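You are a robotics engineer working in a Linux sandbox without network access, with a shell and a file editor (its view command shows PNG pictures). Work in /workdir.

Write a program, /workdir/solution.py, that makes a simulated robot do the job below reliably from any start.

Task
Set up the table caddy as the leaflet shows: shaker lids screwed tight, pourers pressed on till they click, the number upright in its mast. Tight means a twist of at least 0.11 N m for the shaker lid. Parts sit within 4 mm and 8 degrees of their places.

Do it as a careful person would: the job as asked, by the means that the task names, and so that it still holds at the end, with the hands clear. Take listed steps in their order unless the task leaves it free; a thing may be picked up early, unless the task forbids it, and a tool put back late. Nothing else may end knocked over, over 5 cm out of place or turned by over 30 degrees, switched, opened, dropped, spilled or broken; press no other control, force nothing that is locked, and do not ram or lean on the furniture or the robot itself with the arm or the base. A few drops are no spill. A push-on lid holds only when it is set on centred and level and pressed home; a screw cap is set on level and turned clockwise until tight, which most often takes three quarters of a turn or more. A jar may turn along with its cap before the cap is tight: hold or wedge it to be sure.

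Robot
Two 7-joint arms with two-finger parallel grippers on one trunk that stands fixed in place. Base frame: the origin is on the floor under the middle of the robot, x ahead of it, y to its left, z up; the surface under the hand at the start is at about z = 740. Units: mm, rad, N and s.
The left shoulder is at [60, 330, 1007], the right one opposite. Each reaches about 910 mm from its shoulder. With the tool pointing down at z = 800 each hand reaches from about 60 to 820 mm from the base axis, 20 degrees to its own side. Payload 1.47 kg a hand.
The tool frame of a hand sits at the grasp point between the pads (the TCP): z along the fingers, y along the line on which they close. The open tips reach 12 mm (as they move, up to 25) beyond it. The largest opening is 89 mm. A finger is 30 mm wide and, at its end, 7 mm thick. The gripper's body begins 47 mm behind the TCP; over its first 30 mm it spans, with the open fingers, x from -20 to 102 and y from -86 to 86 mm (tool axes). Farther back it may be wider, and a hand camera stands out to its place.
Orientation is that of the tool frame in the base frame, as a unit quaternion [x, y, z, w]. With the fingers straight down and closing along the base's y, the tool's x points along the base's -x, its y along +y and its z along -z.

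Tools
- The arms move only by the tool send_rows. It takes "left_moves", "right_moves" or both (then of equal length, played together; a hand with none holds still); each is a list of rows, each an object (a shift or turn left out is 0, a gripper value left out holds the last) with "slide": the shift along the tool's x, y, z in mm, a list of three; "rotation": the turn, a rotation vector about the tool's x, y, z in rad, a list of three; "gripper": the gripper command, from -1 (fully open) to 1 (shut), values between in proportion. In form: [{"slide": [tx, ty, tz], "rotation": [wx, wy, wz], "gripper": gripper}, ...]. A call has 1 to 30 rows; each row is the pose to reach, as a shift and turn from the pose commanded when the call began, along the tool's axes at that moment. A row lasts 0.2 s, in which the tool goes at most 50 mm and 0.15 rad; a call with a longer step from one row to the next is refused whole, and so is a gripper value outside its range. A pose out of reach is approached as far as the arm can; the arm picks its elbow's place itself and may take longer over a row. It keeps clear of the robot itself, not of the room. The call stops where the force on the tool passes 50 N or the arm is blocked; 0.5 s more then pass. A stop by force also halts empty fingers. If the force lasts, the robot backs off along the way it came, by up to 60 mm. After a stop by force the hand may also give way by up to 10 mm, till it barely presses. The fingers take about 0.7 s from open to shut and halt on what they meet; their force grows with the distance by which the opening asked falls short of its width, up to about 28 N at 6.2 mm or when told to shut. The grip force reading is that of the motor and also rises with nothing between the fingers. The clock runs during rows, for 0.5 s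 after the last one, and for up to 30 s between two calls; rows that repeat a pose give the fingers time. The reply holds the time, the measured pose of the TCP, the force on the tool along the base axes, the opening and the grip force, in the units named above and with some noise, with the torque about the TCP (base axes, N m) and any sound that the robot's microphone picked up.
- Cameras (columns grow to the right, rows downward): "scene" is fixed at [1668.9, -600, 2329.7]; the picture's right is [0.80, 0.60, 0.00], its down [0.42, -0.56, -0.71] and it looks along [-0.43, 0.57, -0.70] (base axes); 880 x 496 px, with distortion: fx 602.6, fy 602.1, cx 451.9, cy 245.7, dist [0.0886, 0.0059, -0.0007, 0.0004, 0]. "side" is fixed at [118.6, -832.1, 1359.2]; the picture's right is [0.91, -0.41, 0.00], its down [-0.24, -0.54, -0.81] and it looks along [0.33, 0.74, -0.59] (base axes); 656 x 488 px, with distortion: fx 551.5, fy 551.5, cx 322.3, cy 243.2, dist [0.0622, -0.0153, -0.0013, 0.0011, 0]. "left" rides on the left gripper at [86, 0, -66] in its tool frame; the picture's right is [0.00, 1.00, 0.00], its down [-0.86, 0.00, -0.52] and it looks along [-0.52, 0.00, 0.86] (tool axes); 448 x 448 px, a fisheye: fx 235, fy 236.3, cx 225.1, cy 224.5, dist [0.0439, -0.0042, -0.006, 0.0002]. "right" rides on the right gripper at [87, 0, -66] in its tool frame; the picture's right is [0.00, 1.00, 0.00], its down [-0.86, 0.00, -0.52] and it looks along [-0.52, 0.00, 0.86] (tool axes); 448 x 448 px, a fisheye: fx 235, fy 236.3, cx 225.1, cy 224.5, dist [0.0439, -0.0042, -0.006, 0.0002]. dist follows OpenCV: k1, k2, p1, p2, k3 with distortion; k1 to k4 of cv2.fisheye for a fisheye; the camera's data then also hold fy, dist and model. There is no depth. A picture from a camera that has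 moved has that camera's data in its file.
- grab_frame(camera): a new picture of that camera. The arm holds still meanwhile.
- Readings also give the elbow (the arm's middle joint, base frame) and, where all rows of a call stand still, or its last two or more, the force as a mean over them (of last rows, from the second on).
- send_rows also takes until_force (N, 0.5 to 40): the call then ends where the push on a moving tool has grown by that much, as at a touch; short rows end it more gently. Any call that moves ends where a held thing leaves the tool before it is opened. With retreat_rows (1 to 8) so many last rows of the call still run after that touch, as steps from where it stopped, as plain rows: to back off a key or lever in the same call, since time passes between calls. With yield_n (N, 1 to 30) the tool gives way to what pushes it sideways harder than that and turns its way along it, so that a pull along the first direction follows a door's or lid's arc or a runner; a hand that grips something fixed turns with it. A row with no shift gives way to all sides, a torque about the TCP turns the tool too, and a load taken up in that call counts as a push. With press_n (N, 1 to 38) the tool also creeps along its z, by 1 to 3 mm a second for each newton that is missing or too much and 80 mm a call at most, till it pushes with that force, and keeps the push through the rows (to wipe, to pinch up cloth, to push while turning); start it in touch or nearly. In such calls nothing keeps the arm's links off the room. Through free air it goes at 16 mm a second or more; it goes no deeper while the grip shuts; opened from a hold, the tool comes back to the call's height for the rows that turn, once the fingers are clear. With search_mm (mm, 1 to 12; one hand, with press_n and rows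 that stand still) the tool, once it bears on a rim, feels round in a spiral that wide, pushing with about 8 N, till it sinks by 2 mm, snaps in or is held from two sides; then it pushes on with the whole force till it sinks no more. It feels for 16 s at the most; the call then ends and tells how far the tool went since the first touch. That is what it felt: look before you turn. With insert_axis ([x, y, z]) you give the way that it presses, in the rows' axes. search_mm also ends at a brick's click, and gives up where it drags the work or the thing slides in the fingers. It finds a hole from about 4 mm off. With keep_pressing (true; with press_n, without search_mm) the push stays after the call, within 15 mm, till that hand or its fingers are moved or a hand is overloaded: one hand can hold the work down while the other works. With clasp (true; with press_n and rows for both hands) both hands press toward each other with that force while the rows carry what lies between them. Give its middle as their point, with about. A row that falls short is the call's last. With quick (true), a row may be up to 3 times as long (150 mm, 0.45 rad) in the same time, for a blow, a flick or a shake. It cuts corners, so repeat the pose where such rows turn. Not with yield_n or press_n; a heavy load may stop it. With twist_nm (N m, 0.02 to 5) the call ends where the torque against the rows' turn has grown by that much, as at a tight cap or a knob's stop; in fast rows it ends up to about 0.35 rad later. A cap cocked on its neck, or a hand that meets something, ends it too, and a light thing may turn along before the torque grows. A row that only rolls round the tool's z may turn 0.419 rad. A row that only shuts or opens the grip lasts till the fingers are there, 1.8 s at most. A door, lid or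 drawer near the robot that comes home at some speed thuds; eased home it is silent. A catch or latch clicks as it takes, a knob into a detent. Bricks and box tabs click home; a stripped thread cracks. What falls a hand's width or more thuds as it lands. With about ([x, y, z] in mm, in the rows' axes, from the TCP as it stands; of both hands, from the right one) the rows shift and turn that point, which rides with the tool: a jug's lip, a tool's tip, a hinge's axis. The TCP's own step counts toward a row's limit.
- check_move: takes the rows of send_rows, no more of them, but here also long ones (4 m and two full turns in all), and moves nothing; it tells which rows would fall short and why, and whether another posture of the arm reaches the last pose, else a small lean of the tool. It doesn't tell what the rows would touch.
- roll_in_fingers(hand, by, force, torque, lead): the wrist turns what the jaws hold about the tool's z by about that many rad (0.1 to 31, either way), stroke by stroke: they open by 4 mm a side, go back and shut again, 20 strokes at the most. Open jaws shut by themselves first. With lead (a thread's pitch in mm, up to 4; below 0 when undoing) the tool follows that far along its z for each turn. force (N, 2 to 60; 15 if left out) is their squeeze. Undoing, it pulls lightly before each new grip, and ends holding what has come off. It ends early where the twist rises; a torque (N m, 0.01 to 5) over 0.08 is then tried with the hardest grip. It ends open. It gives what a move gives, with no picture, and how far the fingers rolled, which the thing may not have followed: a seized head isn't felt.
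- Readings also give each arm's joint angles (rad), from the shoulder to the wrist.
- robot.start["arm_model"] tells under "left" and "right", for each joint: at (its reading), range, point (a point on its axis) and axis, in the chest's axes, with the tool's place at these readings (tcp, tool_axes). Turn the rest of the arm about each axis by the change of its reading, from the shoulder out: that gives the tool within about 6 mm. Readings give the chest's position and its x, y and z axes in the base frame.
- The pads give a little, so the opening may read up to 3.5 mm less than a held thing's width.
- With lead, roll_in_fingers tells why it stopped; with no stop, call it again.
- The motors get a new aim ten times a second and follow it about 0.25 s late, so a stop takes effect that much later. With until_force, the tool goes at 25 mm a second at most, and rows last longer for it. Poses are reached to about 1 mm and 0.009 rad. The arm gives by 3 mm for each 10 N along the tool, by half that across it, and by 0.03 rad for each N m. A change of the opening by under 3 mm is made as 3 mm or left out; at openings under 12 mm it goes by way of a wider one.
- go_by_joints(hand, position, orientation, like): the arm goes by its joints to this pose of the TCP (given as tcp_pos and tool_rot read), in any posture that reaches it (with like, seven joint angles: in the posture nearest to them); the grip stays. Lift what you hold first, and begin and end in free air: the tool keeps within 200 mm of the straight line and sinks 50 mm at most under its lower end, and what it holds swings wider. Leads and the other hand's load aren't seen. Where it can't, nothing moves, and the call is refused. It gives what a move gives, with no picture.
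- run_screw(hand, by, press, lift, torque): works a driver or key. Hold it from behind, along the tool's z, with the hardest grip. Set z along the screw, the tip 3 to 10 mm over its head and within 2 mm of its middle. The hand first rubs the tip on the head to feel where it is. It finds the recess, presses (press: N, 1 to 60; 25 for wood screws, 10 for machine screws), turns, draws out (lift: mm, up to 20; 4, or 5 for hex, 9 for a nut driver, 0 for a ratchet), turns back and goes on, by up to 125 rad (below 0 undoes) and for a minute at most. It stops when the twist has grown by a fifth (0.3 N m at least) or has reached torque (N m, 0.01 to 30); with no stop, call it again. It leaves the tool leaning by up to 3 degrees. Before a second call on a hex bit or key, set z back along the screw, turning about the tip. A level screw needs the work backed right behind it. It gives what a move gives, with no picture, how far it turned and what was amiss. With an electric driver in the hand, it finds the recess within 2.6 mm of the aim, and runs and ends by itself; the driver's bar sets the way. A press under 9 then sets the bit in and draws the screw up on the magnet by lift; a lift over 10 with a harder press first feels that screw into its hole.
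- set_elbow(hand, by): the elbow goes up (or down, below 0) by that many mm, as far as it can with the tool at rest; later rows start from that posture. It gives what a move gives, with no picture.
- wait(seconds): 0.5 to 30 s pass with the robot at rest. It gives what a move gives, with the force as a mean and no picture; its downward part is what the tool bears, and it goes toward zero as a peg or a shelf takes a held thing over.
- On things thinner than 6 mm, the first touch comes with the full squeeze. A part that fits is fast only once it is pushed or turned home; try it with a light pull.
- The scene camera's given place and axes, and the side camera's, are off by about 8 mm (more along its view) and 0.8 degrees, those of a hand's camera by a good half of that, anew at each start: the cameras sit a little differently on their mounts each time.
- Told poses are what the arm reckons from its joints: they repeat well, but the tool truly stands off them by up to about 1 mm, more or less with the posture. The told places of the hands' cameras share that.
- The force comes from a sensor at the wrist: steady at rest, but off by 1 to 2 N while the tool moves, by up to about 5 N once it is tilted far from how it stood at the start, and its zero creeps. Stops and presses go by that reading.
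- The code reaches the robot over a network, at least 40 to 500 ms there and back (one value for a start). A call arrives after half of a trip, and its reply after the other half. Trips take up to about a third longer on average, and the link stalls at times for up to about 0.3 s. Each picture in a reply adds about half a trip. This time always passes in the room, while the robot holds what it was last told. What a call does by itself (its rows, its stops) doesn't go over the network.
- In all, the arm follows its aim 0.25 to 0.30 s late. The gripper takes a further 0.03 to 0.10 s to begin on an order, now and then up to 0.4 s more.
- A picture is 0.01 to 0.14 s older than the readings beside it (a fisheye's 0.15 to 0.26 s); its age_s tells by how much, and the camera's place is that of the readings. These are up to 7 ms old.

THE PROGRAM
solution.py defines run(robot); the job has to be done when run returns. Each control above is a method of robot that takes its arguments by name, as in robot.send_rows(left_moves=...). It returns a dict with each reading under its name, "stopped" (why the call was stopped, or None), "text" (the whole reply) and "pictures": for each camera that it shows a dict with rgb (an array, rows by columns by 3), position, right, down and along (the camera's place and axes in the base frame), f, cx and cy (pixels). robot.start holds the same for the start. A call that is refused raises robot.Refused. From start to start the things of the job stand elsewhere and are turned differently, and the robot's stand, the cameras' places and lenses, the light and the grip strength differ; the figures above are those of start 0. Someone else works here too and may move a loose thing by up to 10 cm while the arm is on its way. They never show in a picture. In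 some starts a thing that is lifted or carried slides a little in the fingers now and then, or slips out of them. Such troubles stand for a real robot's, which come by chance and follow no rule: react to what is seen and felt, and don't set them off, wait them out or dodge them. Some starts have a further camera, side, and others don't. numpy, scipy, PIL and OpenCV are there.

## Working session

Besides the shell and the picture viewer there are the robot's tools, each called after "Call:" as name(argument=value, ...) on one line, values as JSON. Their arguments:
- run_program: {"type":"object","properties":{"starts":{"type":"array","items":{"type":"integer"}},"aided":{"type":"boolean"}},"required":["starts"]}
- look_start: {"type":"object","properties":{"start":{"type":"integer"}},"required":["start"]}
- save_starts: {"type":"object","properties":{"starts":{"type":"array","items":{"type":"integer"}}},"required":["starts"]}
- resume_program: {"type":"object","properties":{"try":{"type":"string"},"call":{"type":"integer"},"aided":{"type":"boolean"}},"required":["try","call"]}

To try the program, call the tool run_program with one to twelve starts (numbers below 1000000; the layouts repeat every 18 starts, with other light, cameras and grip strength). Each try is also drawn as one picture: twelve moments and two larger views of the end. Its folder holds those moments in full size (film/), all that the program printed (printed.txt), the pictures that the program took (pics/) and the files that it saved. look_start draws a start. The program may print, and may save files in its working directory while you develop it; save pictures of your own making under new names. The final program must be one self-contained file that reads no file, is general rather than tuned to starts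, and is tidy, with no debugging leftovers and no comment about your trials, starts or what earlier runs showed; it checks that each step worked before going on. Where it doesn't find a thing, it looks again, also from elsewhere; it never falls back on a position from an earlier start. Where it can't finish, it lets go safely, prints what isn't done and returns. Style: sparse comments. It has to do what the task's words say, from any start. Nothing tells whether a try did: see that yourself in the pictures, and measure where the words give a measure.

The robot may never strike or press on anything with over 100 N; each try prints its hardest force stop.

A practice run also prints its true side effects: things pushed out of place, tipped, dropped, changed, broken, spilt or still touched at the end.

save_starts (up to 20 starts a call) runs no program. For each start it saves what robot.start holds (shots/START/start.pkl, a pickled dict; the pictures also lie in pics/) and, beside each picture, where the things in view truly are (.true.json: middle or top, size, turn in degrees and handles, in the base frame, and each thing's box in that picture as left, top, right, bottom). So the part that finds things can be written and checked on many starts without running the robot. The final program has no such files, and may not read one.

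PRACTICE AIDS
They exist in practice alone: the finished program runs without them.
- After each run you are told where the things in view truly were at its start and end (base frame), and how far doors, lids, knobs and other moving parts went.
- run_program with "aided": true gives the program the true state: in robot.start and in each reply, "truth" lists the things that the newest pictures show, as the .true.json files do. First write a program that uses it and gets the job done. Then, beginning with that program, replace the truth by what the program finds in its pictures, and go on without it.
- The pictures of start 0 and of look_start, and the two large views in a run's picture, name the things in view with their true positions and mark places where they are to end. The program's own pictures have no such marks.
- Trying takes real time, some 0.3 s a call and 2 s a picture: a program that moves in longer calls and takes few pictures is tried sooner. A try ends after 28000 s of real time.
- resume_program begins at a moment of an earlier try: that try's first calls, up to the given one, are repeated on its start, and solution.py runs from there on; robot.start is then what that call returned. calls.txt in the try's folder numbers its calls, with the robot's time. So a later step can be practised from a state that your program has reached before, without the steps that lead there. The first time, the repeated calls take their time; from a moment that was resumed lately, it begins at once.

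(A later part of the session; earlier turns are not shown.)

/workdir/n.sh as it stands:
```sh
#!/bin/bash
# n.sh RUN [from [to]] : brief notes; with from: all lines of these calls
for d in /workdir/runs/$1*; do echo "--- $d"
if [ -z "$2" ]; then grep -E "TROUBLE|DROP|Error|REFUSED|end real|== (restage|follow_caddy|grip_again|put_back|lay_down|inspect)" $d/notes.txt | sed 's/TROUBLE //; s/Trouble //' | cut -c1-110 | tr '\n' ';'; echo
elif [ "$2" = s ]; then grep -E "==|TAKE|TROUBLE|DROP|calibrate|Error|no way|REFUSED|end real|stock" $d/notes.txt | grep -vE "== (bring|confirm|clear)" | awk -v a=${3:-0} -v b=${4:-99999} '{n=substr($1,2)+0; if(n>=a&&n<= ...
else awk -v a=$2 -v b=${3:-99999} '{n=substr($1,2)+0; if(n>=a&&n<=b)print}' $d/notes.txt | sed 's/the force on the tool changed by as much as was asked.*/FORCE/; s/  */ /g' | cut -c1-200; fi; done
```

```bash
cd /workdir && cat src/70_moves.py
```

```text
# ---------------------------------------------------------------- looking, fetching and bringing

class Worker:
    def __init__(self, robot):
        self.hands = [Hand(robot, 'left'), Hand(robot, 'right')]
        self.scene = Scene()

    def obstacles(self, hand, *but):
        other = self.hands[hand is self.hands[0]]
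        return self.scene.but(hand.held, *but) + [Thing('hand', 'hand', other.tcp, np.eye(3))]

    def go(self, hand, pose):
        hand.travel(np.array(pose, float), self.obstacles(hand))

    def park(self, hand):
        rest = np.array([310, 450 * hand.side, 1050, 50 * DEG * hand.side, 0])
        if np.linalg.norm(hand.tcp - rest[:3]) > 30:
            self.go(hand, rest)

    def use(self, hand):
        self.park(self.hands[hand is self.hands[0]])

    def survey(self, attempt):
        """Looks over the counter with both hands, calibrates their cameras on the caddy and finds all things."""
        scout, before = self.hands[0], self.scene.get('caddy')
        self.use(scout)
        self.go(scout, (520, 0, 1060, 0, 10 * DEG))
        scout.grip(OPEN)
        x, y = np.clip(find_caddy([scout.look()], before)[:2], (430, -100), (640, 100))
        views, vary = [], (attempt + 1) % 3 - 1
        for hand in self.hands:
            self.use(hand)
            hand.grip(OPEN)
            side, out, seen = hand.side, 40 - 40 * hand.side, []
            for ahead, aside, z, yaw, lean in (
                    (-70, y * side, 985, 0, 10), (-40, 60, 1030, -30, 15), (-40, 130 + out, 1000, -100, 10),
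                    (-30, 250 + out, 1030, 0, 20), (-40, 220 + out, 1000, 80, 10), (-80, 280 + out, 1010, 135, 0)):
                yaw = (yaw - 15 * abs(vary)) * side
                self.go(hand, (x + ahead - 30 * abs(vary), (aside + 45 * vary) * side, z, yaw * DEG, lean * DEG))
                seen.append(hand.look())
            if hand.tint is None:
                hand.calibrate(seen)
            views += seen
        caddy = fit(views, caddy_shape, standing(TABLE), find_caddy(views, before), (6, 6, 3 * DEG))
        doubtful = self.scene.take_stock(views, caddy)
        if doubtful:
            self.scene.take_stock(views + list(self.close_ups(doubtful)), caddy)
        if self.scene.lacking():
            raise Trouble('not found: ' + ', '.join(self.scene.lacking()))

    def close_ups(self, places):
        """Pictures of these places from nearby, from two sides with each hand that gets there easily."""
        for hand, place in product(self.hands[::-1], places):
            poses = np.array([(*place[:2], TABLE + 170, yaw, 15 * DEG) for yaw in YAWS])
            costs = pick_costs(hand, poses, OPEN, 0, self.scene.things)
            for index in np.argsort(costs)[:9:8]:
                if costs[index] < 3:
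                    self.use(hand)
                    self.go(hand, poses[index])
                    yield hand.look()

    def follow_caddy(self, hand):
        """Finds the caddy again after it was moved, without putting the load down."""
        caddy, views = self.scene.get('caddy'), []
        hand.line_to(raised(hand.pose, 100), 20)
        for aside in -50, 50:
            self.go(hand, (min(caddy.position[0] - 50, 520), caddy.position[1] + aside, 1000, 0, 10 * DEG))
            views.append(hand.look())
        found = fit(views, caddy_shape, standing(TABLE), find_caddy(views, caddy), (6, 6, 3 * DEG))
        if found.score < SURE['caddy']:
            raise Lost(caddy)
        self.scene.put('caddy', found)

    def works(self, move, goal):
        """Whether the arm has a way for the whole of a move."""
        hand, thing = move.hand, move.thing
        pick = grasp(thing, move.yaw, move.lean)
        hover, hold = raised(pick, HOVER[thing.kind]), hold_of(thing, pick)
        end = goal.lookout(goal.pose(hold, move.set_yaw))
        there = hand.routes(hand.pose, hover, self.obstacles(hand), thing.jaws, None, 22, hand.roll)
        on = hand.routes(hover, end, self.obstacles(hand, thing), thing.width, load_balls(thing.kind, hold), 14)
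        return bool(there and on)

    def choose(self, things, goal, limit=np.inf):
        found = [move for thing in things for move in moves(self.hands, thing, goal, self.scene.but(thing))]
        found = sorted((move for move in found if move.cost < limit), key=lambda move: move.cost)[:12]
        for move in found:
            self.use(move.hand)
            if self.works(move, goal):
                return move
        for move in found[:1]:
            move.hand.misses.append(grasp(move.thing, move.yaw, move.lean))
        return None

    def stopovers(self, thing, goal):
        """Places on the counter from which a thing can be taken to its goal, as goals, the best first."""
        pitch = 90 if thing.pitch and (thing.kind == 'pourer' or not goal.base) else 0
        yaws = np.arange(0, 360, 40) * DEG if pitch or thing.kind in FLAT else [0.0]
        others, options = self.scene.but(thing), []
        for spot, yaw in product(self.scene.free_spots(thing, goal.place), yaws):
            there = Thing(thing.name, thing.kind, *resting(thing.kind, pitch)(np.r_[spot[:2], yaw]))
            onward = moves(self.hands, there, goal, others)
            if onward and min(other.distance(there.position) for other in others) > 30:
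                stop = Goal(there.position, turns=(yaw,) * (len(yaws) > 1), pitch=pitch)
                options.append((onward[0].cost + np.linalg.norm((spot - thing.position)[:2]) / 200, stop))
        return [stop for _, stop in sorted(options, key=lambda option: option[0])]

    def restage(self, thing, goal):
        """Lays a thing where it can be taken to the goal or, failing that, to such a place; returns whether it did."""
        stops = self.stopovers(thing, goal)[:16] if thing.pitch or thing.kind not in FLAT else []
        inverted = thing.pitch == 180
        for stop in stops:
            stop = Goal(stop.foot + RESTS['lid'][90] * UP, pitch=90) if inverted else stop
            move = self.choose([thing], stop, 9)
            if move:
                self.take(move)
                (self.turn_over if inverted else self.put_down)(move.hand, stop, move.set_yaw)
                return True
        return bool(thing.lying and stops and not stops[0].pitch) and self.restage(thing, stops[0])

    def shift_clear(self, thing):
        """Lifts a fallen thing to a roomier place, as it lies; returns whether it did."""
        for spot in self.scene.free_spots(thing, thing.position) if thing.pitch else []:
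            stop = Goal(spot + RESTS[thing.kind][thing.pitch] * UP, pitch=thing.pitch)
            move = np.linalg.norm(spot - thing.position) > 50 and self.choose([thing], stop)
            if move:
                self.take(move)
                self.put_down(move.hand, stop, move.set_yaw)
                return True
        return False

    def push_clear(self, thing):
        for _, hand, start, end in pushes(self.hands, thing, self.scene.but(thing), self.scene.inland)[:12]:
            self.use(hand)
            hand.grip(0)
            if hand.route(raised(start, 50), self.obstacles(hand), None) is not None:
                self.go(hand, raised(start, 50))
                hand.move(start, 4, until_force=5)
                if hand.line_to(end, 4, until_force=5):
                    hand.misses.append(start)
                hand.line_to(shifted(hand.pose, 8 * unit(start[:3] - end[:3])))
                return

    def fetch(self, things, goal):
        """Picks up one of these things so that it can go to the goal, laying it elsewhere first if need be."""
        for hand in self.hands:
            if hand.held in things:
                return Move(0, hand.held, hand, *hand.pose[3:], hand.pose[3])
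        move = self.choose(things, goal, 7)
        for _ in range(4):
            if not move:
                things = sorted(things, key=lambda thing: thing.pitch)
                moved = any(self.restage(thing, goal) for thing in things)
                move = self.choose(things, goal)
                if not (move or moved or self.shift_clear(things[0])):
                    break
        if not move:
            if not things[0].base:
                self.push_clear(things[0])
            raise Trouble(f'no grasp takes the {things[0].name} to its place')
        self.take(move)
        return move

    def take(self, move):
        self.seize(move)
        move.thing.base = None
        move.hand.move(raised(move.hand.pose, 28), 12)

    def seize(self, move):
        hand, thing, kind = move.hand, move.thing, move.thing.kind
        directed = thing.lying or kind in FLAT
        yaw = move.yaw - directed * thing.yaw

        def pose():
            return grasp(thing, yaw + directed * thing.yaw, move.lean)

        hand.grip(thing.jaws)
        self.go(hand, raised(pose(), HOVER[kind]))
        view = hand.look()
        if thing.base:
            self.scene.measure(thing.base.base or thing.base, [view])
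        elif kind == 'lid' and not thing.lying:
            self.scene.check_side(thing, view)
        self.scene.measure(thing, [view], 4 if thing.base else 12)
        if kind == 'pourer' and thing.lying and self.scene.tipped_over(thing, view):
            raise Lost(thing)
        hand.move(raised(pose(), HOVER[kind] - 12))
        try:
            if hand.line_to(pose(), 5, until_force=8) and hand.tcp[2] > pose()[2] + 2.5:
                raise Lost(thing)
            self.scene.measure(thing, [hand.look()], 5, lenient=True)
            hand.call([{'gripper': 1}])
            if not -3.8 < hand.opening - thing.width < 2 or hand.opening < 1:
                raise Lost(thing)
        except Lost:
            hand.misses.append(pose())
            hand.grip(thing.jaws)
            hand.move(raised(hand.pose, HOVER[kind]))
            raise
        position, frame = hold_of(thing, hand.pose)
        grip = position + GRIP_HEIGHT[kind] * frame[:, 2]
        if directed:
            across = frame[:, 0 if thing.lying else 1]
            frame = Rotation.align_vectors([across * [0, 1, 0]], [across])[0].as_matrix() @ frame
        hand.held, hand.picked = thing, hand.pose
        hand.hold = hand.first_hold = grip * [1, 0, 1] - GRIP_HEIGHT[kind] * frame[:, 2], frame

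    def bring(self, hand, goal, yaw, doubt):
        """Carries the held thing to just above its seat; returns the tool's pose at the seat."""
        caddy = self.scene.get('caddy')
        for _ in range(5):
            yaws = goal.yaws(hand.hold)
            costs = set_costs(hand, hand.opening, hand.hold, goal, self.obstacles(hand)) + np.abs(wrap(yaws - yaw))
            if not np.isfinite(costs).any():
                raise Trouble(f'the {hand.held.name} cannot be set down as it is held')
            yaw = yaws[costs.argmin()]
            planned = goal.pose(hand.hold, yaw)
            hand.check_grip()
            self.go(hand, goal.lookout(planned))
            hand.check_grip()
            view = hand.look()
            self.scene.measure_held(hand, view, doubt)
            if not self.scene.still_there(caddy, view):
                self.follow_caddy(hand)
                continue
            if goal.base is not caddy:
                self.scene.measure(goal.base, [view], 5)
            yaws = goal.yaws(hand.hold)
            pose = goal.pose(hand.hold, yaws[np.abs(wrap(yaws - yaw)).argmin()])
            if np.linalg.norm(pose[:3] - planned[:3]) < 8:
                hand.move(raised(pose, goal.rise), 15)
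                return pose
        raise Trouble(f'the place for the {hand.held.name} does not keep still')

    def let_go(self, hand, base, press=0.0):
        thing, hand.held = hand.held, None
        thing.base = base
        hand.follow([raised(hand.pose, -press)])
        hand.grip(min(hand.opening + 14, OPEN))
        hand.move(raised(hand.pose, HOVER[thing.kind]), 15)
        return thing

    def put_down(self, hand, goal, yaw):
        # A pourer that meets the counter with its open end first rocks over onto its spout.
        dip = 2.5 * (goal.pitch == 90 and hand.held.kind == 'pourer')
        pose = replace(goal, pitch=goal.pitch + dip).pose(hand.hold, yaw)
        self.go(hand, raised(pose, 30))
        hand.line_to(raised(pose, -4), 2.5, until_force=3)
        thing = self.let_go(hand, None, 1.5)
        grip = thing.point(z=GRIP_HEIGHT[thing.kind])
        thing.position, thing.frame = resting(thing.kind, goal.pitch)(np.r_[grip[:2], thing.yaw])

    def turn_over(self, hand, goal, yaw):
        """Drags a lid over the counter on its side, so that it swivels in a light grip and settles on its rim."""
        pose = goal.pose(hand.hold, yaw)
        way = -tool_of(pose) @ hand.hold[1][:, 2]
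        pose = shifted(pose, -20 * way)
        self.go(hand, raised(pose, 30))
        hand.line_to(raised(pose, -8), 2.5, until_force=3)
        hand.grip(hand.opening - 1.8)
        hand.line_to(shifted(hand.pose, 36 * way - 8 * UP), 2, until_force=22)
        lid = self.let_go(hand, None)
        lid.position, lid.frame = resting('lid')((lid.position - 5 * way)[:2])

    def put_back(self, hand):
        """Sets the held thing down where it was picked up, by feel."""
        self.use(hand)
        self.go(hand, raised(hand.picked, 50))
        hand.line_to(raised(hand.picked, -3), 3, until_force=3)
        if hand.held.kind in FLAT and hand.tcp[2] > hand.picked[2] + 8:
            hand.search()
        self.let_go(hand, None)
```

```bash
cd /workdir && ./n.sh 063_start204 s 229 730 | cut -c1-150
```

```text
--- /workdir/runs/063_start204
[229 390s] == screw_lid chili
[234 397s] TAKE lid right cost 1.9 yaw 90 lean 0 set 130
[254 427s] == tighten right 
[287 504s] == draw_tight right    
[303 523s] == screw_lid herbs
[303 523s] TAKE lid right cost 1.7 yaw 20 lean -8 set 130
[322 552s] == tighten right 
[355 629s] == draw_tight right    
[375 656s] == draw_tight right    
[395 683s] == draw_tight right    
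[415 710s] == draw_tight right    
[435 736s] == draw_tight right    
[455 764s] == draw_tight right    
[475 790s] == draw_tight right    
[495 816s] == draw_tight right    
[515 843s] == draw_tight right    
[535 870s] == draw_tight right    
[555 897s] == draw_tight right    
[575 923s] == draw_tight right    
[595 950s] == draw_tight right    
[615 977s] == draw_tight right    
[635 1005s] == draw_tight right    
[655 1032s] == draw_tight right    
[675 1059s] == draw_tight right    
[695 1086s] == draw_tight right    
[714 1110s] TROUBLE Trouble the lid does not get tight
```

```bash
cd /workdir && ./n.sh 063_start204 303 420 | cut -c1-180
```

```text
--- /workdir/runs/063_start204
[303 523s] look 35
[303 523s] fit 174 caddy v 35 (6, 6, 0, 0, 0, 4) score 0.83 seen 0.50 d [ 0.8 -0.4 0. ] 
[303 523s] fit 175 caddy v 35 (2.5, 2.5, 2.5, 0, 0, 0.6666666666666666) score 0.83 seen 0.50 d [ 0.8 -0.3 -0.2] 
[303 523s] fit 176 caddy v 35 (2.5, 2.5, 2.5, 0, 0, 0.6666666666666666) score 0.83 seen 0.50 d [ 0.8 -0.3 -0.2] 
[303 523s] fit 177 lid v 35 (4, 4, 4, 0, 0, 4) score 0.89 seen 1.00 d [ 0. -0.1 0.3] 
[303 523s] == screw_lid herbs
[303 523s] TAKE lid right cost 1.7 yaw 20 lean -8 set 130
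[304 525s] > r 1 {'g': np.float64(-0.48)} [604.5 -27. 878.7] 83.8 -0.1 F [-0.4, 0.2, 0.0] Tz 0.01 w 65.2 j 0.5 0.6 0.0 1.5 -0.0 1.1 -0.9 
[305 526s] > r 3 [604.4 -27.3 896.5] 83.8 -0.1 F [0.0, 0.2, 0.0] Tz 0.01 w 65.6 j 0.5 0.6 0.1 1.4 -0.0 1.1 -0.9 
[306 528s] > r 0 {'off': 1.2} [ 540.5 -139.6 887.8] 51.8 -4.2 F [-0.5, 0.5, -0.4] Tz 0.01 w 65.6 j 0.5 0.3 -0.1 1.9 -0.0 1.0 -0.5 
[307 530s] > r 0 {'off': 0.5} [ 476. -254.3 832. ] 19.8 -7.7 F [0.0, 0.5, -0.1] Tz 0.03 w 65.6 j 0.2 0.1 -0.0 2.3 -0.0 0.9 -0.1 
[308 532s] > r 7 {'until_force': 12} [ 475.6 -254.4 811.8] 20.1 -7.8 F [-0.3, 0.2, 0.0] Tz 0.02 w 65.2 j 0.2 0.2 -0.0 2.3 -0.0 0.8 -0.1 
[309 532s] look 36
[309 532s] fit 178 lid v 36 (12, 12, 0, 0, 0, 6) score 0.87 seen 1.00 d [-0.6 0.2 0. ] 
[309 532s] fit 179 lid v 36 (2.5, 2.5, 2.5, 0, 0, 1.0) score 0.87 seen 1.00 d [-0.2 0.4 0.4] 
[309 532s] fit 180 lid v 36 (2.5, 2.5, 2.5, 0, 0, 1.0) score 0.87 seen 1.00 d [-0.2 0.4 0.4] 
[310 534s] > r 3 [ 475.4 -254.1 799.8] 20.1 -7.8 F [-0.2, 0.2, -0.1] Tz 0.02 w 65.2 j 0.2 0.2 -0.0 2.3 -0.0 0.8 -0.1 
[311 536s] > r 9 {'until_force': 8} [ 475.2 -253.6 766.9] 20.1 -7.8 F [0.0, 0.2, 0.3] Tz 0.03 w 65.2 j 0.2 0.3 -0.0 2.3 -0.0 0.7 -0.1 
[312 536s] look 37
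[312 536s] fit 181 lid v 37 (5, 5, 0, 0, 0, 6) score 0.87 seen 1.00 d [-0.4 0. 0. ] 
[312 536s] fit 182 lid v 37 (2.5, 2.5, 2.5, 0, 0, 1.0) score 0.89 seen 1.00 d [0.1 0.3 0.4] 
[312 536s] fit 183 lid v 37 (2.5, 2.5, 2.5, 0, 0, 1.0) score 0.89 seen 1.00 d [0.1 0.3 0.4] 
[313 538s] > r 1 {'g': 1} [ 475.5 -253.5 767.1] 20.1 -7.8 F [-0.2, -0.1, 3.4] Tz 0.02 w 46.8 j 0.2 0.3 -0.0 2.3 -0.0 0.7 -0.1 
[314 540s] > r 5 [ 475.5 -253.6 795.5] 20.1 -7.8 F [-0.3, 0.3, -0.1] Tz 0.02 w 46.8 j 0.2 0.2 -0.0 2.3 -0.0 0.8 -0.1 
[314 540s] == bring right 
[315 541s] > r 3 [ 475.4 -253.2 807.4] 20.1 -7.8 F [-0.1, 0.3, 0.1] Tz 0.02 w 46.8 j 0.2 0.2 -0.0 2.3 -0.0 0.8 -0.1 
[316 542s] > r 0 {'off': 0.5} [ 527.7 -211. 834.5] 56.6 -7.7 F [-0.5, 0.4, 0.2] Tz 0.02 w 46.8 j 0.4 0.3 -0.1 2.1 -0.1 0.9 -0.6 
[317 544s] > r 0 {'off': 0.4} [ 581. -169.3 886.5] 93.3 -8.0 F [-0.2, 0.2, 0.1] Tz 0.02 w 46.8 j 0.4 0.4 -0.1 1.8 -0.1 1.0 -1.2 
[318 545s] > r 0 {'off': 0.6} [ 633.9 -126.6 892. ] 130.0 -8.0 F [-0.4, 0.1, 0.3] Tz 0.02 w 46.8 j 0.4 0.5 -0.0 1.6 -0.1 1.0 -1.8 
[319 547s] > r 5 {'until_force': 12} [ 633.4 -126.8 879.2] 129.8 -8.1 F [-0.4, 0.3, 0.3] Tz 0.02 w 46.8 j 0.4 0.5 -0.0 1.6 -0.1 1.0 -1.8 
[320 547s] look 38
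[320 547s] HELD 185 lid v 38 0.82 0.82 0.82 0.82 0.82 0.27 0.30 d [ 0.2 -0.1 0.6] 
[320 547s] fit 198 caddy v 38 (12, 12, 0, 0, 0, 4) score 0.80 seen 0.51 d [-0.2 -0.4 0. ] 
[320 547s] fit 199 caddy v 38 (2.5, 2.5, 2.5, 0, 0, 0.6666666666666666) score 0.81 seen 0.51 d [-0.2 -0.5 0.3] 
[320 547s] fit 200 caddy v 38 (2.5, 2.5, 2.5, 0, 0, 0.6666666666666666) score 0.81 seen 0.50 d [-0.2 -0.5 0.3] 
[320 547s] fit 201 herbs v 38 (5, 5, 0, 0, 0, 0) score 0.57 seen 1.00 d [-0.3 0.2 0. ] 
[320 547s] fit 202 herbs v 38 (2.5, 2.5, 2.5, 0, 0, 0.0) score 0.57 seen 1.00 d [-0.3 0.2 -0. ] 
[320 547s] fit 203 herbs v 38 (2.5, 2.5, 2.5, 0, 0, 0.0) score 0.57 seen 1.00 d [-0.3 0.2 -0. ] 
[321 549s] > r 6 [606.8 -95.9 858.8] 129.8 -8.1 F [-0.1, -0.1, 0.2] Tz 0.02 w 46.8 j 0.5 0.5 -0.0 1.7 -0.2 0.9 -1.7 
[322 552s] > r 17 {'until_force': 4} [607. -95.6 842.8] 129.8 -8.0 F [-0.3, 0.3, 0.6] Tz 0.02 w 46.8 j 0.5 0.5 -0.0 1.7 -0.2 0.9 -1.7 FORCE
[322 552s] == tighten right 
[323 554s] > r 3 {'g': 1} [607.1 -95.6 842.8] 129.8 -8.0 F [-1.6, -0.4, 3.7] Tz 0.02 w 46.8 j 0.5 0.5 -0.0 1.7 -0.2 0.9 -1.7 
[324 557s] > r 13 {'twist_nm': 0.1} [608.5 -95.9 842.3] 50.2 -7.6 F [0.9, -0.1, 3.2] Tz 0.03 w 46.8 j 0.6 0.7 -0.2 1.5 0.1 1.1 -0.5 
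[325 558s] > r 1 {'g': -0.34} [608.1 -96.1 839.2] 50.0 -7.7 F [-0.2, 0.2, 0.3] Tz 0.02 w 59.6 j 0.6 0.7 -0.2 1.5 0.1 1.1 -0.5 
[326 562s] > r 14 [607.4 -96.2 841.6] 129.9 -7.8 F [-0.2, 0.0, 0.4] Tz 0.02 w 59.6 j 0.4 0.5 0.0 1.7 -0.2 0.9 -1.7 
[327 563s] > r 3 {'g': 1} [607.5 -96. 841.6] 129.8 -7.8 F [-1.4, -0.6, 3.8] Tz 0.02 w 46.8 j 0.4 0.5 0.0 1.7 -0.2 0.9 -1.7 
[328 566s] > r 13 {'twist_nm': 0.1} [608.8 -96.6 840.9] 49.8 -7.6 F [-0.2, -0.5, 3.8] Tz 0.03 w 46.8 j 0.6 0.7 -0.2 1.5 0.1 1.1 -0.5 
[328 566s] twist 0.010
[329 568s] > r 1 {'g': -0.34} [608.3 -95.9 838.5] 49.8 -7.6 F [-0.2, 0.3, 0.4] Tz 0.02 w 60.0 j 0.6 0.7 -0.2 1.5 0.1 1.1 -0.5 
[330 571s] > r 14 [607.4 -95.9 841. ] 129.9 -7.9 F [-0.2, 0.2, 0.2] Tz 0.02 w 60.0 j 0.5 0.5 -0.0 1.7 -0.2 0.9 -1.7 
[331 572s] > r 3 {'g': 1} [607.5 -95.9 841. ] 129.9 -7.9 F [-1.5, -0.8, 3.6] Tz 0.02 w 46.4 j 0.5 0.5 -0.0 1.7 -0.2 0.9 -1.7 
[332 576s] > r 13 {'twist_nm': 0.1} [609.1 -96.1 840.2] 50.2 -7.5 F [0.3, -0.4, 3.8] Tz 0.04 w 46.4 j 0.6 0.7 -0.2 1.5 0.1 1.1 -0.5 
[332 576s] twist 0.019
[333 578s] > r 1 {'g': -0.34} [609. -96.1 840.2] 50.2 -7.5 F [0.0, -0.1, 0.3] Tz 0.01 w 59.6 j 0.6 0.7 -0.2 1.5 0.1 1.1 -0.5 
[334 581s] > r 14 [607.3 -96.2 840.6] 129.9 -7.8 F [0.1, 0.3, 0.5] Tz 0.01 w 59.6 j 0.4 0.5 0.0 1.7 -0.2 0.9 -1.7 
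[335 583s] > r 3 {'g': 1} [607.5 -96.2 840.6] 129.9 -7.8 F [-2.5, -0.9, 5.0] Tz 0.01 w 46.8 j 0.4 0.5 0.0 1.7 -0.2 0.9 -1.7 
[336 586s] > r 13 {'twist_nm': 0.1} [609.4 -95.8 839.7] 50.0 -7.8 F [-0.4, -0.6, 4.9] Tz 0.03 w 46.8 j 0.6 0.7 -0.2 1.5 0.1 1.1 -0.5 
[336 586s] twist 0.020
[337 587s] > r 1 {'g': -0.34} [608.2 -95.8 836.7] 50.0 -7.7 F [0.2, 0.2, 0.3] Tz 0.01 w 60.0 j 0.6 0.7 -0.2 1.5 0.1 1.1 -0.5 
[338 590s] > r 14 [607.2 -96.3 839. ] 130.0 -7.8 F [0.0, 0.2, 0.0] Tz 0.01 w 60.0 j 0.5 0.5 -0.0 1.7 -0.2 0.9 -1.7 
[339 592s] > r 3 {'g': 1} [607.3 -96.3 839.1] 130.0 -7.8 F [-1.6, -0.6, 3.2] Tz 0.02 w 46.0 j 0.5 0.5 -0.0 1.7 -0.2 0.9 -1.7 
[340 595s] > r 13 {'twist_nm': 0.1} [609.1 -96.5 838.1] 50.1 -7.7 F [0.2, 0.0, 4.1] Tz 0.04 w 46.0 j 0.6 0.7 -0.2 1.5 0.1 1.1 -0.5 
[340 595s] twist 0.030
[341 596s] > r 1 {'g': -0.34} [607.8 -95.9 835.9] 50.1 -7.7 F [-0.2, 0.2, 0.2] Tz 0.02 w 59.6 j 0.6 0.7 -0.2 1.5 0.1 1.1 -0.5 
[342 600s] > r 14 [607.9 -96.3 838.3] 130.0 -8.0 F [0.0, 0.1, 0.2] Tz 0.01 w 59.6 j 0.4 0.5 0.0 1.7 -0.2 0.9 -1.7 
[343 601s] > r 3 {'g': 1} [608. -96.1 838.3] 130.0 -8.0 F [-2.1, -0.7, 5.2] Tz 0.01 w 46.8 j 0.4 0.5 0.0 1.7 -0.2 0.9 -1.7 
[344 605s] > r 13 {'twist_nm': 0.1} [608.9 -96.3 837.5] 49.9 -7.6 F [-0.6, -0.8, 4.7] Tz 0.03 w 46.8 j 0.6 0.7 -0.2 1.5 0.1 1.1 -0.5 
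[344 605s] twist 0.020
[345 606s] > r 1 {'g': -0.34} [608.9 -96.3 837.5] 50.1 -7.6 F [0.0, 0.4, 0.0] Tz 0.01 w 60.0 j 0.6 0.7 -0.2 1.5 0.1 1.1 -0.5 
[346 610s] > r 14 [607.8 -96. 837. ] 129.8 -7.9 F [-0.2, 0.0, 0.2] Tz 0.02 w 60.0 j 0.4 0.5 0.0 1.7 -0.2 0.9 -1.7 
[347 611s] > r 3 {'g': 1} [608. -95.9 837. ] 129.8 -8.0 F [-1.6, -0.7, 3.4] Tz 0.02 w 46.4 j 0.4 0.5 0.0 1.7 -0.2 0.9 -1.7 
[348 615s] > r 13 {'twist_nm': 0.1} [607.9 -96.2 836.1] 49.9 -7.8 F [-1.7, -0.6, 4.4] Tz 0.02 w 46.4 j 0.6 0.7 -0.2 1.5 0.1 1.1 -0.5 
[348 615s] twist 0.000
[349 616s] > r 1 {'g': -0.34} [607.8 -96.3 836. ] 49.9 -7.8 F [0.2, 0.2, 0.1] Tz 0.01 w 59.2 j 0.6 0.7 -0.2 1.5 0.1 1.1 -0.5 
[350 620s] > r 14 [607.7 -95.7 836.5] 130.1 -7.7 F [-0.2, -0.1, -0.1] Tz 0.01 w 59.6 j 0.4 0.5 0.0 1.7 -0.2 0.9 -1.7 
[351 621s] > r 3 {'g': 1} [607.8 -95.9 836.5] 130.1 -7.8 F [-1.6, -0.6, 3.3] Tz 0.01 w 46.8 j 0.4 0.5 0.0 1.7 -0.2 0.9 -1.7 
[352 625s] > r 13 {'twist_nm': 0.1} [608.3 -96. 836.3] 81.9 -7.6 F [0.2, 0.0, 0.1] Tz 0.0 w 46.8 j 0.5 0.6 -0.1 1.6 -0.1 1.0 -1.0 the torque grew by the amount asked; the commanded
[353 626s] > r 1 {'g': -0.34} [608.3 -96. 836.3] 81.8 -7.6 F [-0.1, 0.0, 0.0] Tz 0.01 w 60.0 j 0.5 0.6 -0.1 1.6 -0.1 1.0 -1.0 
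[354 628s] > r 6 [607.7 -95.5 836.5] 99.8 -7.6 F [-0.1, 0.0, 0.2] Tz 0.02 w 60.0 j 0.5 0.6 -0.1 1.6 -0.1 1.0 -1.2 
[355 629s] > r 3 {'g': 1} [607.8 -95.5 836.6] 99.8 -7.6 F [-0.5, -0.3, 2.3] Tz 0.01 w 46.8 j 0.5 0.6 -0.1 1.6 -0.1 1.0 -1.2 
[355 629s] == draw_tight right 
[356 630s] > r 3 [602.8 -95.4 837.6] 99.8 -8.4 F [-0.3, 0.0, 2.7] Tz 0.01 w 46.8 j 0.5 0.5 -0.1 1.7 -0.2 0.9 -1.2 
[357 632s] > r 3 [598.3 -95.4 838.4] 99.9 -8.8 F [0.1, -0.7, 4.3] Tz 0.02 w 46.8 j 0.5 0.5 -0.1 1.8 -0.2 0.8 -1.1 
[358 633s] > r 3 [595.3 -95.7 838.5] 99.8 -9.0 F [3.2, 0.3, 4.2] Tz 0.05 w 46.8 j 0.6 0.5 -0.1 1.9 -0.2 0.7 -1.1 
[359 634s] > r 3 [593. -95.8 839.1] 100.0 -9.2 F [3.4, 0.3, 5.5] Tz 0.05 w 46.8 j 0.6 0.4 -0.1 1.9 -0.3 0.7 -1.1 
[360 635s] > r 3 [592.8 -96. 839.2] 100.0 -9.3 F [3.4, 0.6, 4.0] Tz 0.08 w 46.8 j 0.6 0.4 -0.1 1.9 -0.3 0.7 -1.1 
[361 636s] > r 3 [592.9 -96. 839.1] 96.9 -8.7 F [3.3, -0.1, 4.2] Tz 0.1 w 46.8 j 0.6 0.4 -0.1 1.9 -0.2 0.7 -1.0 
[361 636s] twist 0.086
[362 638s] > r 3 [592.7 -96.2 839.1] 93.9 -7.9 F [4.0, 0.1, 3.7] Tz 0.11 w 46.8 j 0.6 0.4 -0.1 1.9 -0.2 0.7 -1.0 
[362 638s] twist 0.101
[363 639s] > r 3 [592.2 -96.1 839. ] 90.7 -7.4 F [3.6, -0.2, 4.0] Tz 0.13 w 46.8 j 0.6 0.4 -0.1 1.9 -0.2 0.7 -0.9 
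[363 639s] twist 0.121
[364 640s] > r 3 [592.2 -96.1 838.9] 87.8 -7.0 F [3.7, -0.2, 3.6] Tz 0.13 w 46.8 j 0.6 0.5 -0.1 1.9 -0.2 0.7 -0.9 
[364 640s] twist 0.116
[365 641s] > r 3 [592.2 -96.1 838.8] 85.1 -6.3 F [3.0, -0.5, 3.8] Tz 0.13 w 46.8 j 0.6 0.5 -0.1 1.9 -0.2 0.7 -0.9 
[365 641s] twist 0.123
[366 642s] > r 3 [591.8 -96.3 838.9] 81.7 -5.7 F [3.9, 0.2, 3.4] Tz 0.12 w 46.8 j 0.6 0.5 -0.1 1.9 -0.2 0.7 -0.8 
[366 642s] twist 0.098
[367 644s] > r 3 [591.7 -96.5 838.8] 78.6 -4.9 F [3.1, -0.3, 4.1] Tz 0.12 w 46.8 j 0.6 0.5 -0.1 1.9 -0.2 0.8 -0.8 
[367 644s] twist 0.109
[368 645s] > r 3 [591.4 -96.4 838.4] 75.7 -4.6 F [3.5, -0.4, 4.0] Tz 0.15 w 46.8 j 0.6 0.5 -0.2 1.8 -0.2 0.8 -0.7 
[368 645s] twist 0.128
[369 646s] > r 3 [591.2 -96.8 838.2] 72.5 -3.9 F [4.2, -0.1, 4.0] Tz 0.13 w 46.8 j 0.6 0.5 -0.2 1.8 -0.1 0.8 -0.7 
[369 646s] twist 0.106
[370 647s] > r 3 [590.5 -96.8 837.9] 69.4 -3.5 F [3.5, -0.3, 3.0] Tz 0.07 w 46.8 j 0.6 0.5 -0.2 1.8 -0.1 0.8 -0.6 
[370 647s] twist 0.049
[371 649s] > r 3 [590.2 -96.7 837.9] 66.7 -3.0 F [3.5, 0.0, 2.7] Tz 0.11 w 46.8 j 0.6 0.5 -0.2 1.8 -0.1 0.8 -0.6 
[371 649s] twist 0.090
[372 651s] > r 8 [605.8 -95.2 836.3] 68.7 -7.9 F [-3.7, -0.4, 2.4] Tz 0.0 w 46.8 j 0.5 0.6 -0.1 1.5 -0.0 1.1 -0.8 
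[373 653s] > r 1 {'g': -0.34} [605.8 -95.2 836.3] 68.7 -7.9 F [-0.2, 0.1, 0.1] Tz 0.02 w 59.6 j 0.5 0.6 -0.1 1.5 -0.0 1.1 -0.8 
[374 655s] > r 8 [607.7 -95.4 836.4] 99.7 -7.8 F [-0.6, 0.3, 0.0] Tz 0.02 w 59.6 j 0.5 0.6 -0.0 1.6 -0.1 1.0 -1.2 
[375 656s] > r 3 {'g': 1} [606.5 -95.1 837.4] 99.6 -7.5 F [-3.6, -0.3, 3.9] Tz -0.01 w 47.6 j 0.5 0.6 -0.0 1.6 -0.1 1.0 -1.2 
[375 656s] == draw_tight right 
[376 658s] > r 3 [601.9 -95.3 836.2] 99.8 -8.1 F [-2.6, 1.0, 1.3] Tz 0.03 w 47.6 j 0.5 0.5 -0.0 1.7 -0.2 0.9 -1.2 
[377 659s] > r 3 [597.4 -95.7 836.2] 99.7 -8.9 F [-0.4, -0.4, 2.9] Tz 0.02 w 47.6 j 0.5 0.5 -0.1 1.8 -0.2 0.8 -1.1 
[378 660s] > r 3 [593.7 -95.4 837. ] 99.9 -9.3 F [0.1, -0.3, 4.3] Tz 0.02 w 47.6 j 0.5 0.5 -0.1 1.9 -0.3 0.7 -1.1 
[379 661s] > r 3 [591.2 -95.5 837.3] 99.8 -9.3 F [0.6, -0.5, 5.2] Tz 0.02 w 47.6 j 0.5 0.4 -0.1 1.9 -0.3 0.7 -1.1 
[380 662s] > r 3 [590.6 -95.5 837.1] 99.9 -9.2 F [2.4, 0.6, 4.2] Tz 0.01 w 47.6 j 0.5 0.4 -0.1 1.9 -0.3 0.7 -1.0 
[381 664s] > r 3 [590.5 -95.9 837.2] 97.0 -8.8 F [3.2, 0.5, 3.8] Tz 0.07 w 47.6 j 0.6 0.4 -0.1 1.9 -0.3 0.7 -1.0 
[381 664s] twist 0.052
[382 665s] > r 3 [590.3 -96. 837.3] 93.9 -8.0 F [2.9, 0.3, 3.5] Tz 0.06 w 47.6 j 0.6 0.4 -0.1 1.9 -0.3 0.7 -1.0 
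[382 665s] twist 0.042
[383 666s] > r 3 [590.2 -95.6 837.3] 90.6 -7.6 F [3.9, -0.2, 2.8] Tz 0.06 w 47.6 j 0.6 0.4 -0.1 1.9 -0.3 0.7 -0.9 
[383 666s] twist 0.035
[384 667s] > r 3 [590.4 -95.9 837.3] 87.8 -6.9 F [3.3, 0.0, 3.4] Tz 0.05 w 47.6 j 0.6 0.4 -0.1 1.9 -0.2 0.7 -0.9 
[384 667s] twist 0.028
[385 668s] > r 3 [590.1 -95.9 837.4] 84.7 -6.3 F [4.5, 0.5, 2.7] Tz 0.11 w 47.6 j 0.6 0.4 -0.1 1.9 -0.2 0.7 -0.8 
[385 668s] twist 0.092
[386 670s] > r 3 [590.8 -96.4 837.7] 81.5 -5.5 F [3.7, 0.2, 4.4] Tz 0.1 w 47.6 j 0.6 0.5 -0.1 1.9 -0.2 0.7 -0.8 
[386 670s] twist 0.085
[387 671s] > r 3 [591. -96.5 837.8] 78.3 -4.7 F [4.1, -0.2, 4.0] Tz 0.08 w 47.6 j 0.6 0.5 -0.1 1.9 -0.2 0.7 -0.7 
[387 671s] twist 0.068
[388 672s] > r 3 [590.8 -96.4 837.9] 75.6 -4.7 F [3.5, -0.2, 3.8] Tz 0.07 w 47.2 j 0.6 0.5 -0.1 1.9 -0.2 0.8 -0.7 
[388 672s] twist 0.052
[389 673s] > r 3 [591. -96.8 837.9] 72.4 -3.9 F [3.8, -0.3, 4.4] Tz 0.08 w 47.2 j 0.6 0.5 -0.1 1.9 -0.2 0.8 -0.7 
[389 673s] twist 0.071
[390 674s] > r 3 [590.6 -97. 838. ] 69.1 -3.2 F [4.3, 0.1, 2.9] Tz 0.06 w 47.2 j 0.6 0.5 -0.1 1.8 -0.2 0.8 -0.6 
[390 674s] twist 0.046
[391 676s] > r 3 [590.8 -96.6 837.9] 66.2 -2.9 F [3.0, -0.3, 4.9] Tz 0.06 w 47.2 j 0.6 0.5 -0.1 1.8 -0.2 0.8 -0.6 
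[391 676s] twist 0.059
[392 678s] > r 8 [606.7 -95.1 837.1] 69.0 -7.9 F [-1.0, 0.0, 2.5] Tz 0.03 w 47.2 j 0.5 0.6 -0.1 1.5 -0.0 1.1 -0.7 
[393 679s] > r 1 {'g': -0.34} [607.5 -95.1 836.5] 69.0 -7.8 F [0.1, -0.1, 0.1] Tz 0.01 w 60.4 j 0.5 0.6 -0.1 1.5 -0.0 1.1 -0.7 
[394 681s] > r 8 [607.3 -95.8 837.1] 99.6 -7.8 F [-0.6, 0.0, 0.2] Tz 0.03 w 60.4 j 0.4 0.6 0.0 1.6 -0.2 1.0 -1.2 
[395 683s] > r 3 {'g': 1} [605.9 -94.8 837.1] 99.6 -7.8 F [-6.7, -1.1, 5.7] Tz 0.01 w 47.2 j 0.5 0.6 -0.0 1.6 -0.1 1.0 -1.2 
[395 683s] == draw_tight right 
[396 684s] > r 3 [601.4 -95.4 836.1] 99.7 -8.1 F [-2.7, 0.5, 1.1] Tz 0.02 w 47.2 j 0.5 0.5 -0.0 1.7 -0.2 0.9 -1.2 
[397 685s] > r 3 [596.8 -95.9 836.8] 99.6 -8.5 F [-2.2, -0.6, 3.1] Tz 0.02 w 47.2 j 0.5 0.5 -0.1 1.8 -0.2 0.8 -1.1 
[398 686s] > r 3 [592.8 -95.7 837.3] 99.9 -9.0 F [-1.4, -0.3, 4.6] Tz 0.02 w 47.2 j 0.5 0.5 -0.1 1.9 -0.2 0.7 -1.1 
[399 688s] > r 3 [589.9 -95.6 837.7] 99.8 -9.1 F [0.2, 0.2, 4.3] Tz 0.02 w 47.2 j 0.6 0.4 -0.1 1.9 -0.3 0.7 -1.0 
[400 689s] > r 3 [589.6 -95.9 837.8] 99.8 -9.1 F [1.6, 0.8, 3.1] Tz 0.01 w 47.2 j 0.6 0.4 -0.1 1.9 -0.3 0.7 -1.0 
[401 690s] > r 3 [589.4 -96.9 837.8] 96.6 -8.6 F [1.0, -0.8, 3.7] Tz 0.04 w 47.2 j 0.6 0.4 -0.1 1.9 -0.3 0.7 -1.0 
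[401 690s] twist 0.010
[402 691s] > r 3 [589.1 -96.6 837.8] 94.0 -8.3 F [2.5, -0.6, 3.1] Tz 0.05 w 47.2 j 0.6 0.4 -0.1 1.9 -0.3 0.7 -1.0 
[402 691s] twist 0.023
[403 692s] > r 3 [589. -96.8 837.9] 90.9 -7.6 F [4.2, 0.4, 2.1] Tz 0.09 w 47.2 j 0.6 0.4 -0.1 1.9 -0.3 0.7 -0.9 
[403 692s] twist 0.053
[404 694s] > r 3 [589.4 -97. 837.9] 87.7 -6.8 F [3.5, -0.3, 3.6] Tz 0.08 w 47.2 j 0.6 0.4 -0.1 1.9 -0.2 0.7 -0.9 
[404 694s] twist 0.050
[405 695s] > r 3 [589.5 -97.2 837.9] 84.8 -6.0 F [3.4, -0.7, 3.8] Tz 0.12 w 47.2 j 0.6 0.4 -0.1 1.9 -0.2 0.7 -0.8 
[405 695s] twist 0.075
[406 696s] > r 3 [589.2 -97.4 837.9] 81.8 -5.9 F [3.0, -0.2, 4.1] Tz 0.14 w 47.2 j 0.6 0.4 -0.1 1.9 -0.2 0.7 -0.8 
[406 696s] twist 0.119
[407 697s] > r 3 [589. -97.7 838.1] 78.4 -5.0 F [3.6, -1.1, 4.2] Tz 0.1 w 47.2 j 0.6 0.4 -0.1 1.9 -0.2 0.7 -0.7 
[407 697s] twist 0.080
[408 698s] > r 3 [589.1 -97.9 838.2] 75.5 -4.4 F [3.7, 0.4, 2.1] Tz 0.04 w 47.2 j 0.6 0.5 -0.1 1.9 -0.2 0.7 -0.7 
[408 698s] twist 0.015
[409 700s] > r 3 [589.2 -97.5 838.1] 72.4 -3.7 F [2.6, 0.0, 3.5] Tz 0.06 w 47.2 j 0.6 0.5 -0.1 1.9 -0.2 0.7 -0.7 
[409 700s] twist 0.031
[410 701s] > r 3 [589.2 -97.8 838.1] 69.3 -3.0 F [3.1, -0.1, 3.6] Tz 0.08 w 47.2 j 0.6 0.5 -0.1 1.9 -0.2 0.8 -0.6 
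[410 701s] twist 0.050
[411 702s] > r 3 [588.9 -98.2 838.3] 66.2 -2.7 F [3.4, -0.1, 3.3] Tz 0.07 w 47.2 j 0.6 0.5 -0.1 1.9 -0.2 0.8 -0.6 
[411 702s] twist 0.039
[412 704s] > r 8 [606. -95.4 837. ] 69.0 -7.8 F [-3.8, -1.1, 4.0] Tz 0.06 w 46.8 j 0.5 0.6 -0.1 1.5 -0.0 1.1 -0.8 
[413 706s] > r 1 {'g': -0.34} [606. -95.4 837. ] 69.0 -7.8 F [-0.4, 0.1, 0.1] Tz 0.03 w 60.0 j 0.5 0.6 -0.1 1.5 -0.0 1.1 -0.8 
[414 708s] > r 8 [607.7 -95.1 836.9] 99.8 -7.7 F [-0.6, -0.1, 0.4] Tz 0.03 w 60.0 j 0.4 0.6 0.0 1.6 -0.2 1.0 -1.2 
[415 710s] > r 3 {'g': 1} [607.2 -94.7 837.4] 99.9 -7.6 F [-3.2, -0.2, 4.2] Tz 0.0 w 46.8 j 0.4 0.6 0.0 1.6 -0.2 1.0 -1.2 
[415 710s] == draw_tight right 
[416 711s] > r 3 [602. -95.9 836.4] 99.9 -8.1 F [-0.2, 1.1, 0.3] Tz 0.02 w 46.8 j 0.5 0.5 -0.0 1.7 -0.2 0.9 -1.2 
[417 712s] > r 3 [597.3 -95.8 835.6] 99.9 -8.8 F [1.3, -0.6, 1.8] Tz 0.03 w 46.8 j 0.5 0.5 -0.0 1.8 -0.2 0.8 -1.1 
[418 713s] > r 3 [593.4 -95.4 836.2] 100.0 -9.2 F [1.1, -0.7, 4.7] Tz 0.03 w 46.8 j 0.5 0.5 -0.0 1.9 -0.3 0.7 -1.1 
[419 715s] > r 3 [591.1 -95.4 836.6] 100.1 -9.2 F [0.4, -0.6, 6.1] Tz 0.03 w 46.8 j 0.5 0.4 -0.1 1.9 -0.3 0.7 -1.0 
[420 716s] > r 3 [590.3 -95.8 836.7] 100.0 -9.1 F [2.9, 0.5, 3.0] Tz 0.03 w 46.8 j 0.5 0.4 -0.1 1.9 -0.3 0.7 -1.0 
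```

```bash
cd /workdir && cat dev/trace.py | head -150; sed -n 1,60p dev/f.py
```

```text
import pickle as _pk, time as _time, traceback as _tb, copy as _cp
np.set_printoptions(precision=1,suppress=True,linewidth=200)
_LOG=[]; _FITS=[]; _F=open('notes.txt','w'); _S={'truth':None,'calls':0,'clock':0}
def note(*a): print(f"[{_S['calls']} {_S['clock']:.0f}s]",*a,file=_F,flush=True)
class _Proxy:
    def __init__(s,r): s._r=r; s.start=r.start; s.Refused=r.Refused
    def __getattr__(s,n):
        def f(**k):
            try: r=getattr(s._r,n)(**k)
            except s.Refused as e: note('REFUSED',n,str(e)[:200]); raise
            _S['calls']+=1; _S['clock']=r.get('clock',_S['clock'])
            if n=='grab_frame': _S['pic']=r['pictures'][k['camera']]; _S['truth']=r.get('truth')
            elif n=='check_move':
                if 'fall short' in r['text']: note('  check:',r['text'][:260].replace('\n',' '))
            else:
                h='left' if 'left_moves' in k or k.get('hand')=='left' else 'right'; rows=k.get(h+'_moves',[])
                o={a:(np.round(b,2).tolist() if a!='keep_pressing' else b) for a,b in k.items() if not a.endswith('_moves') and a not in('insert_axis','hand','position','orientation','like')}
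                if 'position' in k: o['off']=round(float(np.linalg.norm(np.array(r[h+'_tcp_pos'])-k['position'])),1)
                if rows and 'gripper' in rows[0]: o['g']=round(rows[0]['gripper'],2)
                x={a:b for a,b in r.items() if a=='heard' or 'out of reach' in a or 'went since' in a}
                R=Rotation.from_quat(r[h+'_tool_rot']).as_matrix()
                note('   >',h[0],len(rows),o or '',np.array(r[h+'_tcp_pos']),'%.1f %.1f'%(np.degrees(np.arctan2(R[0,1],-R[1,1])),np.degrees(np.arctan2(R[2,0],-R[2,2]))),'F',r[h+'_ft_force'],'Tz',r[h+'_wrist_torque'][2],'w',r[h+'_grip_width'],'j',' '.join('%.1f'%x for x in r[h+'_joint angles']),(r['stopped'] or '').split('):')[-1][:60],x or '')
            return r
        return f
def _wrap(cls,name,after=None,before=None):
    f=getattr(cls,name) if cls else globals()[name]
    def g(*a,**k):
        if before: before(*a,**k)
        r=f(*a,**k)
        if after: after(r,*a,**k)
        return r
    setattr(cls,name,g) if cls else globals().__setitem__(name,g)
def _put(e):
    with open(f'log{(len(_LOG)-1)//55}.pkl','ab') as f: _pk.dump([e],f)
def _look(v,h):
    v.index=len(_LOG); v.truth=_S['truth']; note('  look',v.index)
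    _LOG.append(None); _put(dict(cam=h.name,tag=_S.get('tag',''),pic=_S['pic'],state={k:x for k,x in h.reply.items() if k not in('pictures','truth','text')},truth=_S['truth'],mount=h.mount.copy(),white=v.white))
_NM={'caddy':'table caddy','holder':'number holder','mast':'number mast','card':'table number card','lid':'shaker lid','herbs':'herb shaker'}
def _err(thing,pos,fr,T):
    n=_NM.get(thing.name,thing.name if thing.kind=='pourer' else thing.name+' '+thing.kind); c=[t for t in T or [] if t['name']==n]
    if not c or thing.kind in('leaflet','shelf'): return ''
    mid=pos+fr[:,2]*SOLIDS[thing.kind][-1][4]/2; t=min(c,key=lambda t:np.linalg.norm(mid-t['centre']))
    return f"err {mid-t['centre']} tilt {np.degrees(np.arccos(min(1,fr[2,2]))):.1f}/{t['tilt']}"
def _track(r,sc,thing,views,span,yaw=0.,start=None):
    v=views[-1]; _FITS.append(dict(view=v.index,views=[w.index for w in views],kind=thing.kind,name=thing.name,position=r.position,frame=r.frame,score=r.score,span=span,yaw=yaw,start=(thing.position,thing.frame),things=[(t.name,t.kind,t.position,t.frame) for t in sc.things if t is not thing]))
    if _S.get('quiet'): return
    note('  fit',len(_FITS)-1,thing.name,'v',v.index,span,'score %.2f seen %.2f'%(r.score,r.seen),'d',(r.position-thing.position)@spin(yaw),_err(thing,r.position,r.frame,v.truth))
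def _held(r,sc,hand,view,doubt=0):
    _S['quiet']=False; t=hand.held; F=_FITS[-14:]
    note('  HELD',len(_FITS)-13,t.name,'v',view.index,' '.join('%.2f'%f['score'] for f in F[1::2]),'d',(t.position-hand.tcp-hand.tool@hand.first_hold[0])@spin(hand.pose[3]),_err(t,t.position,t.frame,view.truth))
_wrap(Scene,'measure_held',_held,lambda *a:_S.update(quiet=True))
_wrap(Hand,'look',_look); _wrap(Scene,'track',_track)
_wrap(None,'calibrate',lambda r,*a:note('calibrate',r))
_wrap(Scene,'take_stock',lambda r,sc,views,c:note('stock',sc.lacking(),' '.join(f"{t.name}{'*' if t.base else ''}{'/%d'%t.pitch if t.pitch else ''}({t.position[0]:.0f},{t.position[1]:.0f})" for t in sc.things)))
_wrap(Worker,'seize',None,lambda s,m:note('TAKE',m.thing.name,m.hand.name,'cost %.1f yaw %.0f lean %.0f set %.0f'%(m.cost,*np.degrees([m.yaw,m.lean,m.set_yaw]))))
_wrap(Worker,'works',lambda r,s,m,g:r or note('  no way',m.thing.name,m.hand.name,'cost %.1f yaw %.0f lean %.0f set %.0f'%(m.cost,*np.degrees([m.yaw,m.lean,m.set_yaw]))))
for _n in('seat_jar','screw_lid','press_pourer','seat_mast','slot_card','put_down','bring','tighten','confirm','enter_slot','inspect','draw_tight','press_home','clear','restage','shift_clear','push_clear','caught','put_back','follow_caddy','grip_again','lay_down','holds_fast','turn_over'):
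    if hasattr(Job,_n): _wrap(Job,_n,None,lambda s,*a,_n=_n,**k:(note('==',_n,*[x if isinstance(x,str) else getattr(x,'name','') for x in a]),_S.update(tag=_n)))
_wrap(Worker,'close_ups',None,lambda s,p:note('== close_ups',*p))
_wrap(Hand,'back_out',None,lambda *a:note('== back_out'))
_wrap(Job,'twist',lambda r,*a:note('  twist %.3f'%r))
def _tinit(s,*a): Exception.__init__(s,*a); _S['quiet']=False; note('TROUBLE',type(s).__name__,getattr(a[0],'name',a[0]) if a else '')
Trouble.__init__=_tinit
_run=run
def run(robot):
    t=_time.time()
    try: _run(_Proxy(robot))
    except Exception: note(_tb.format_exc()); print('EXC',_tb.format_exc()[-300:])
    finally: note('end real %.0f'%(_time.time()-t)); _pk.dump(_FITS,open('fits.pkl','wb'))
from h import *
def rdir(r): return sorted(glob.glob(f'/workdir/runs/{r}*'))[0]
def _all(f):
    f=open(f,'rb'); L=[]
    while f.peek(1): L+=pickle.load(f)
    return L
def load_run(r):
    d=rdir(r); L=sum((_all(f) for f in sorted(glob.glob(d+'/log*.pkl'))),[]); F=pickle.load(open(d+'/fits.pkl','rb')); return L,F
def rview(L,i):
    e=L[i]; v=mkview(e,{e['cam']:e['mount']}); v.white=e['white']; v.index=i; return v
def scene_of(f):
    sc=Scene(); sc.things=[Thing(*t) for t in f['things']]; t=Thing(f['name'],f['kind'],*f['start']); sc.things.append(t); return sc,t
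def showfit(L,f,size=200,zoom=2,raw=False,pos=None,fr=None):
    v=rview(L,f['view']); pos=f['position'] if pos is None else pos; fr=f['frame'] if fr is None else fr
    e=placed(shape_of(f["kind"],Thing("",f["kind"],pos,fr).pitch)((v.eye-pos)@fr),pos,fr); sc,t=scene_of(f); ok=~sc.hidden(t)(e[:,0],v)&v.colours(e[:,0])[1]
    return crop(v,e[:,0].mean(0),size,zoom,[] if raw else [(e[ok,0],(255,0,255)),(e[~ok,0],(0,160,255))])
if __name__=='__main__':
    r,size,zoom,cols,*idx=sys.argv[1:]; L,F=load_run(r); ims=[]
    for i in idx:
        raw=i.endswith('r'); k=int(i.rstrip('r')); ims.append(label(showfit(L,F[k],int(size),int(zoom),raw),f"{k} {F[k]['name']} {F[k]['score']:.2f}"))
    mont(ims,int(cols))
```

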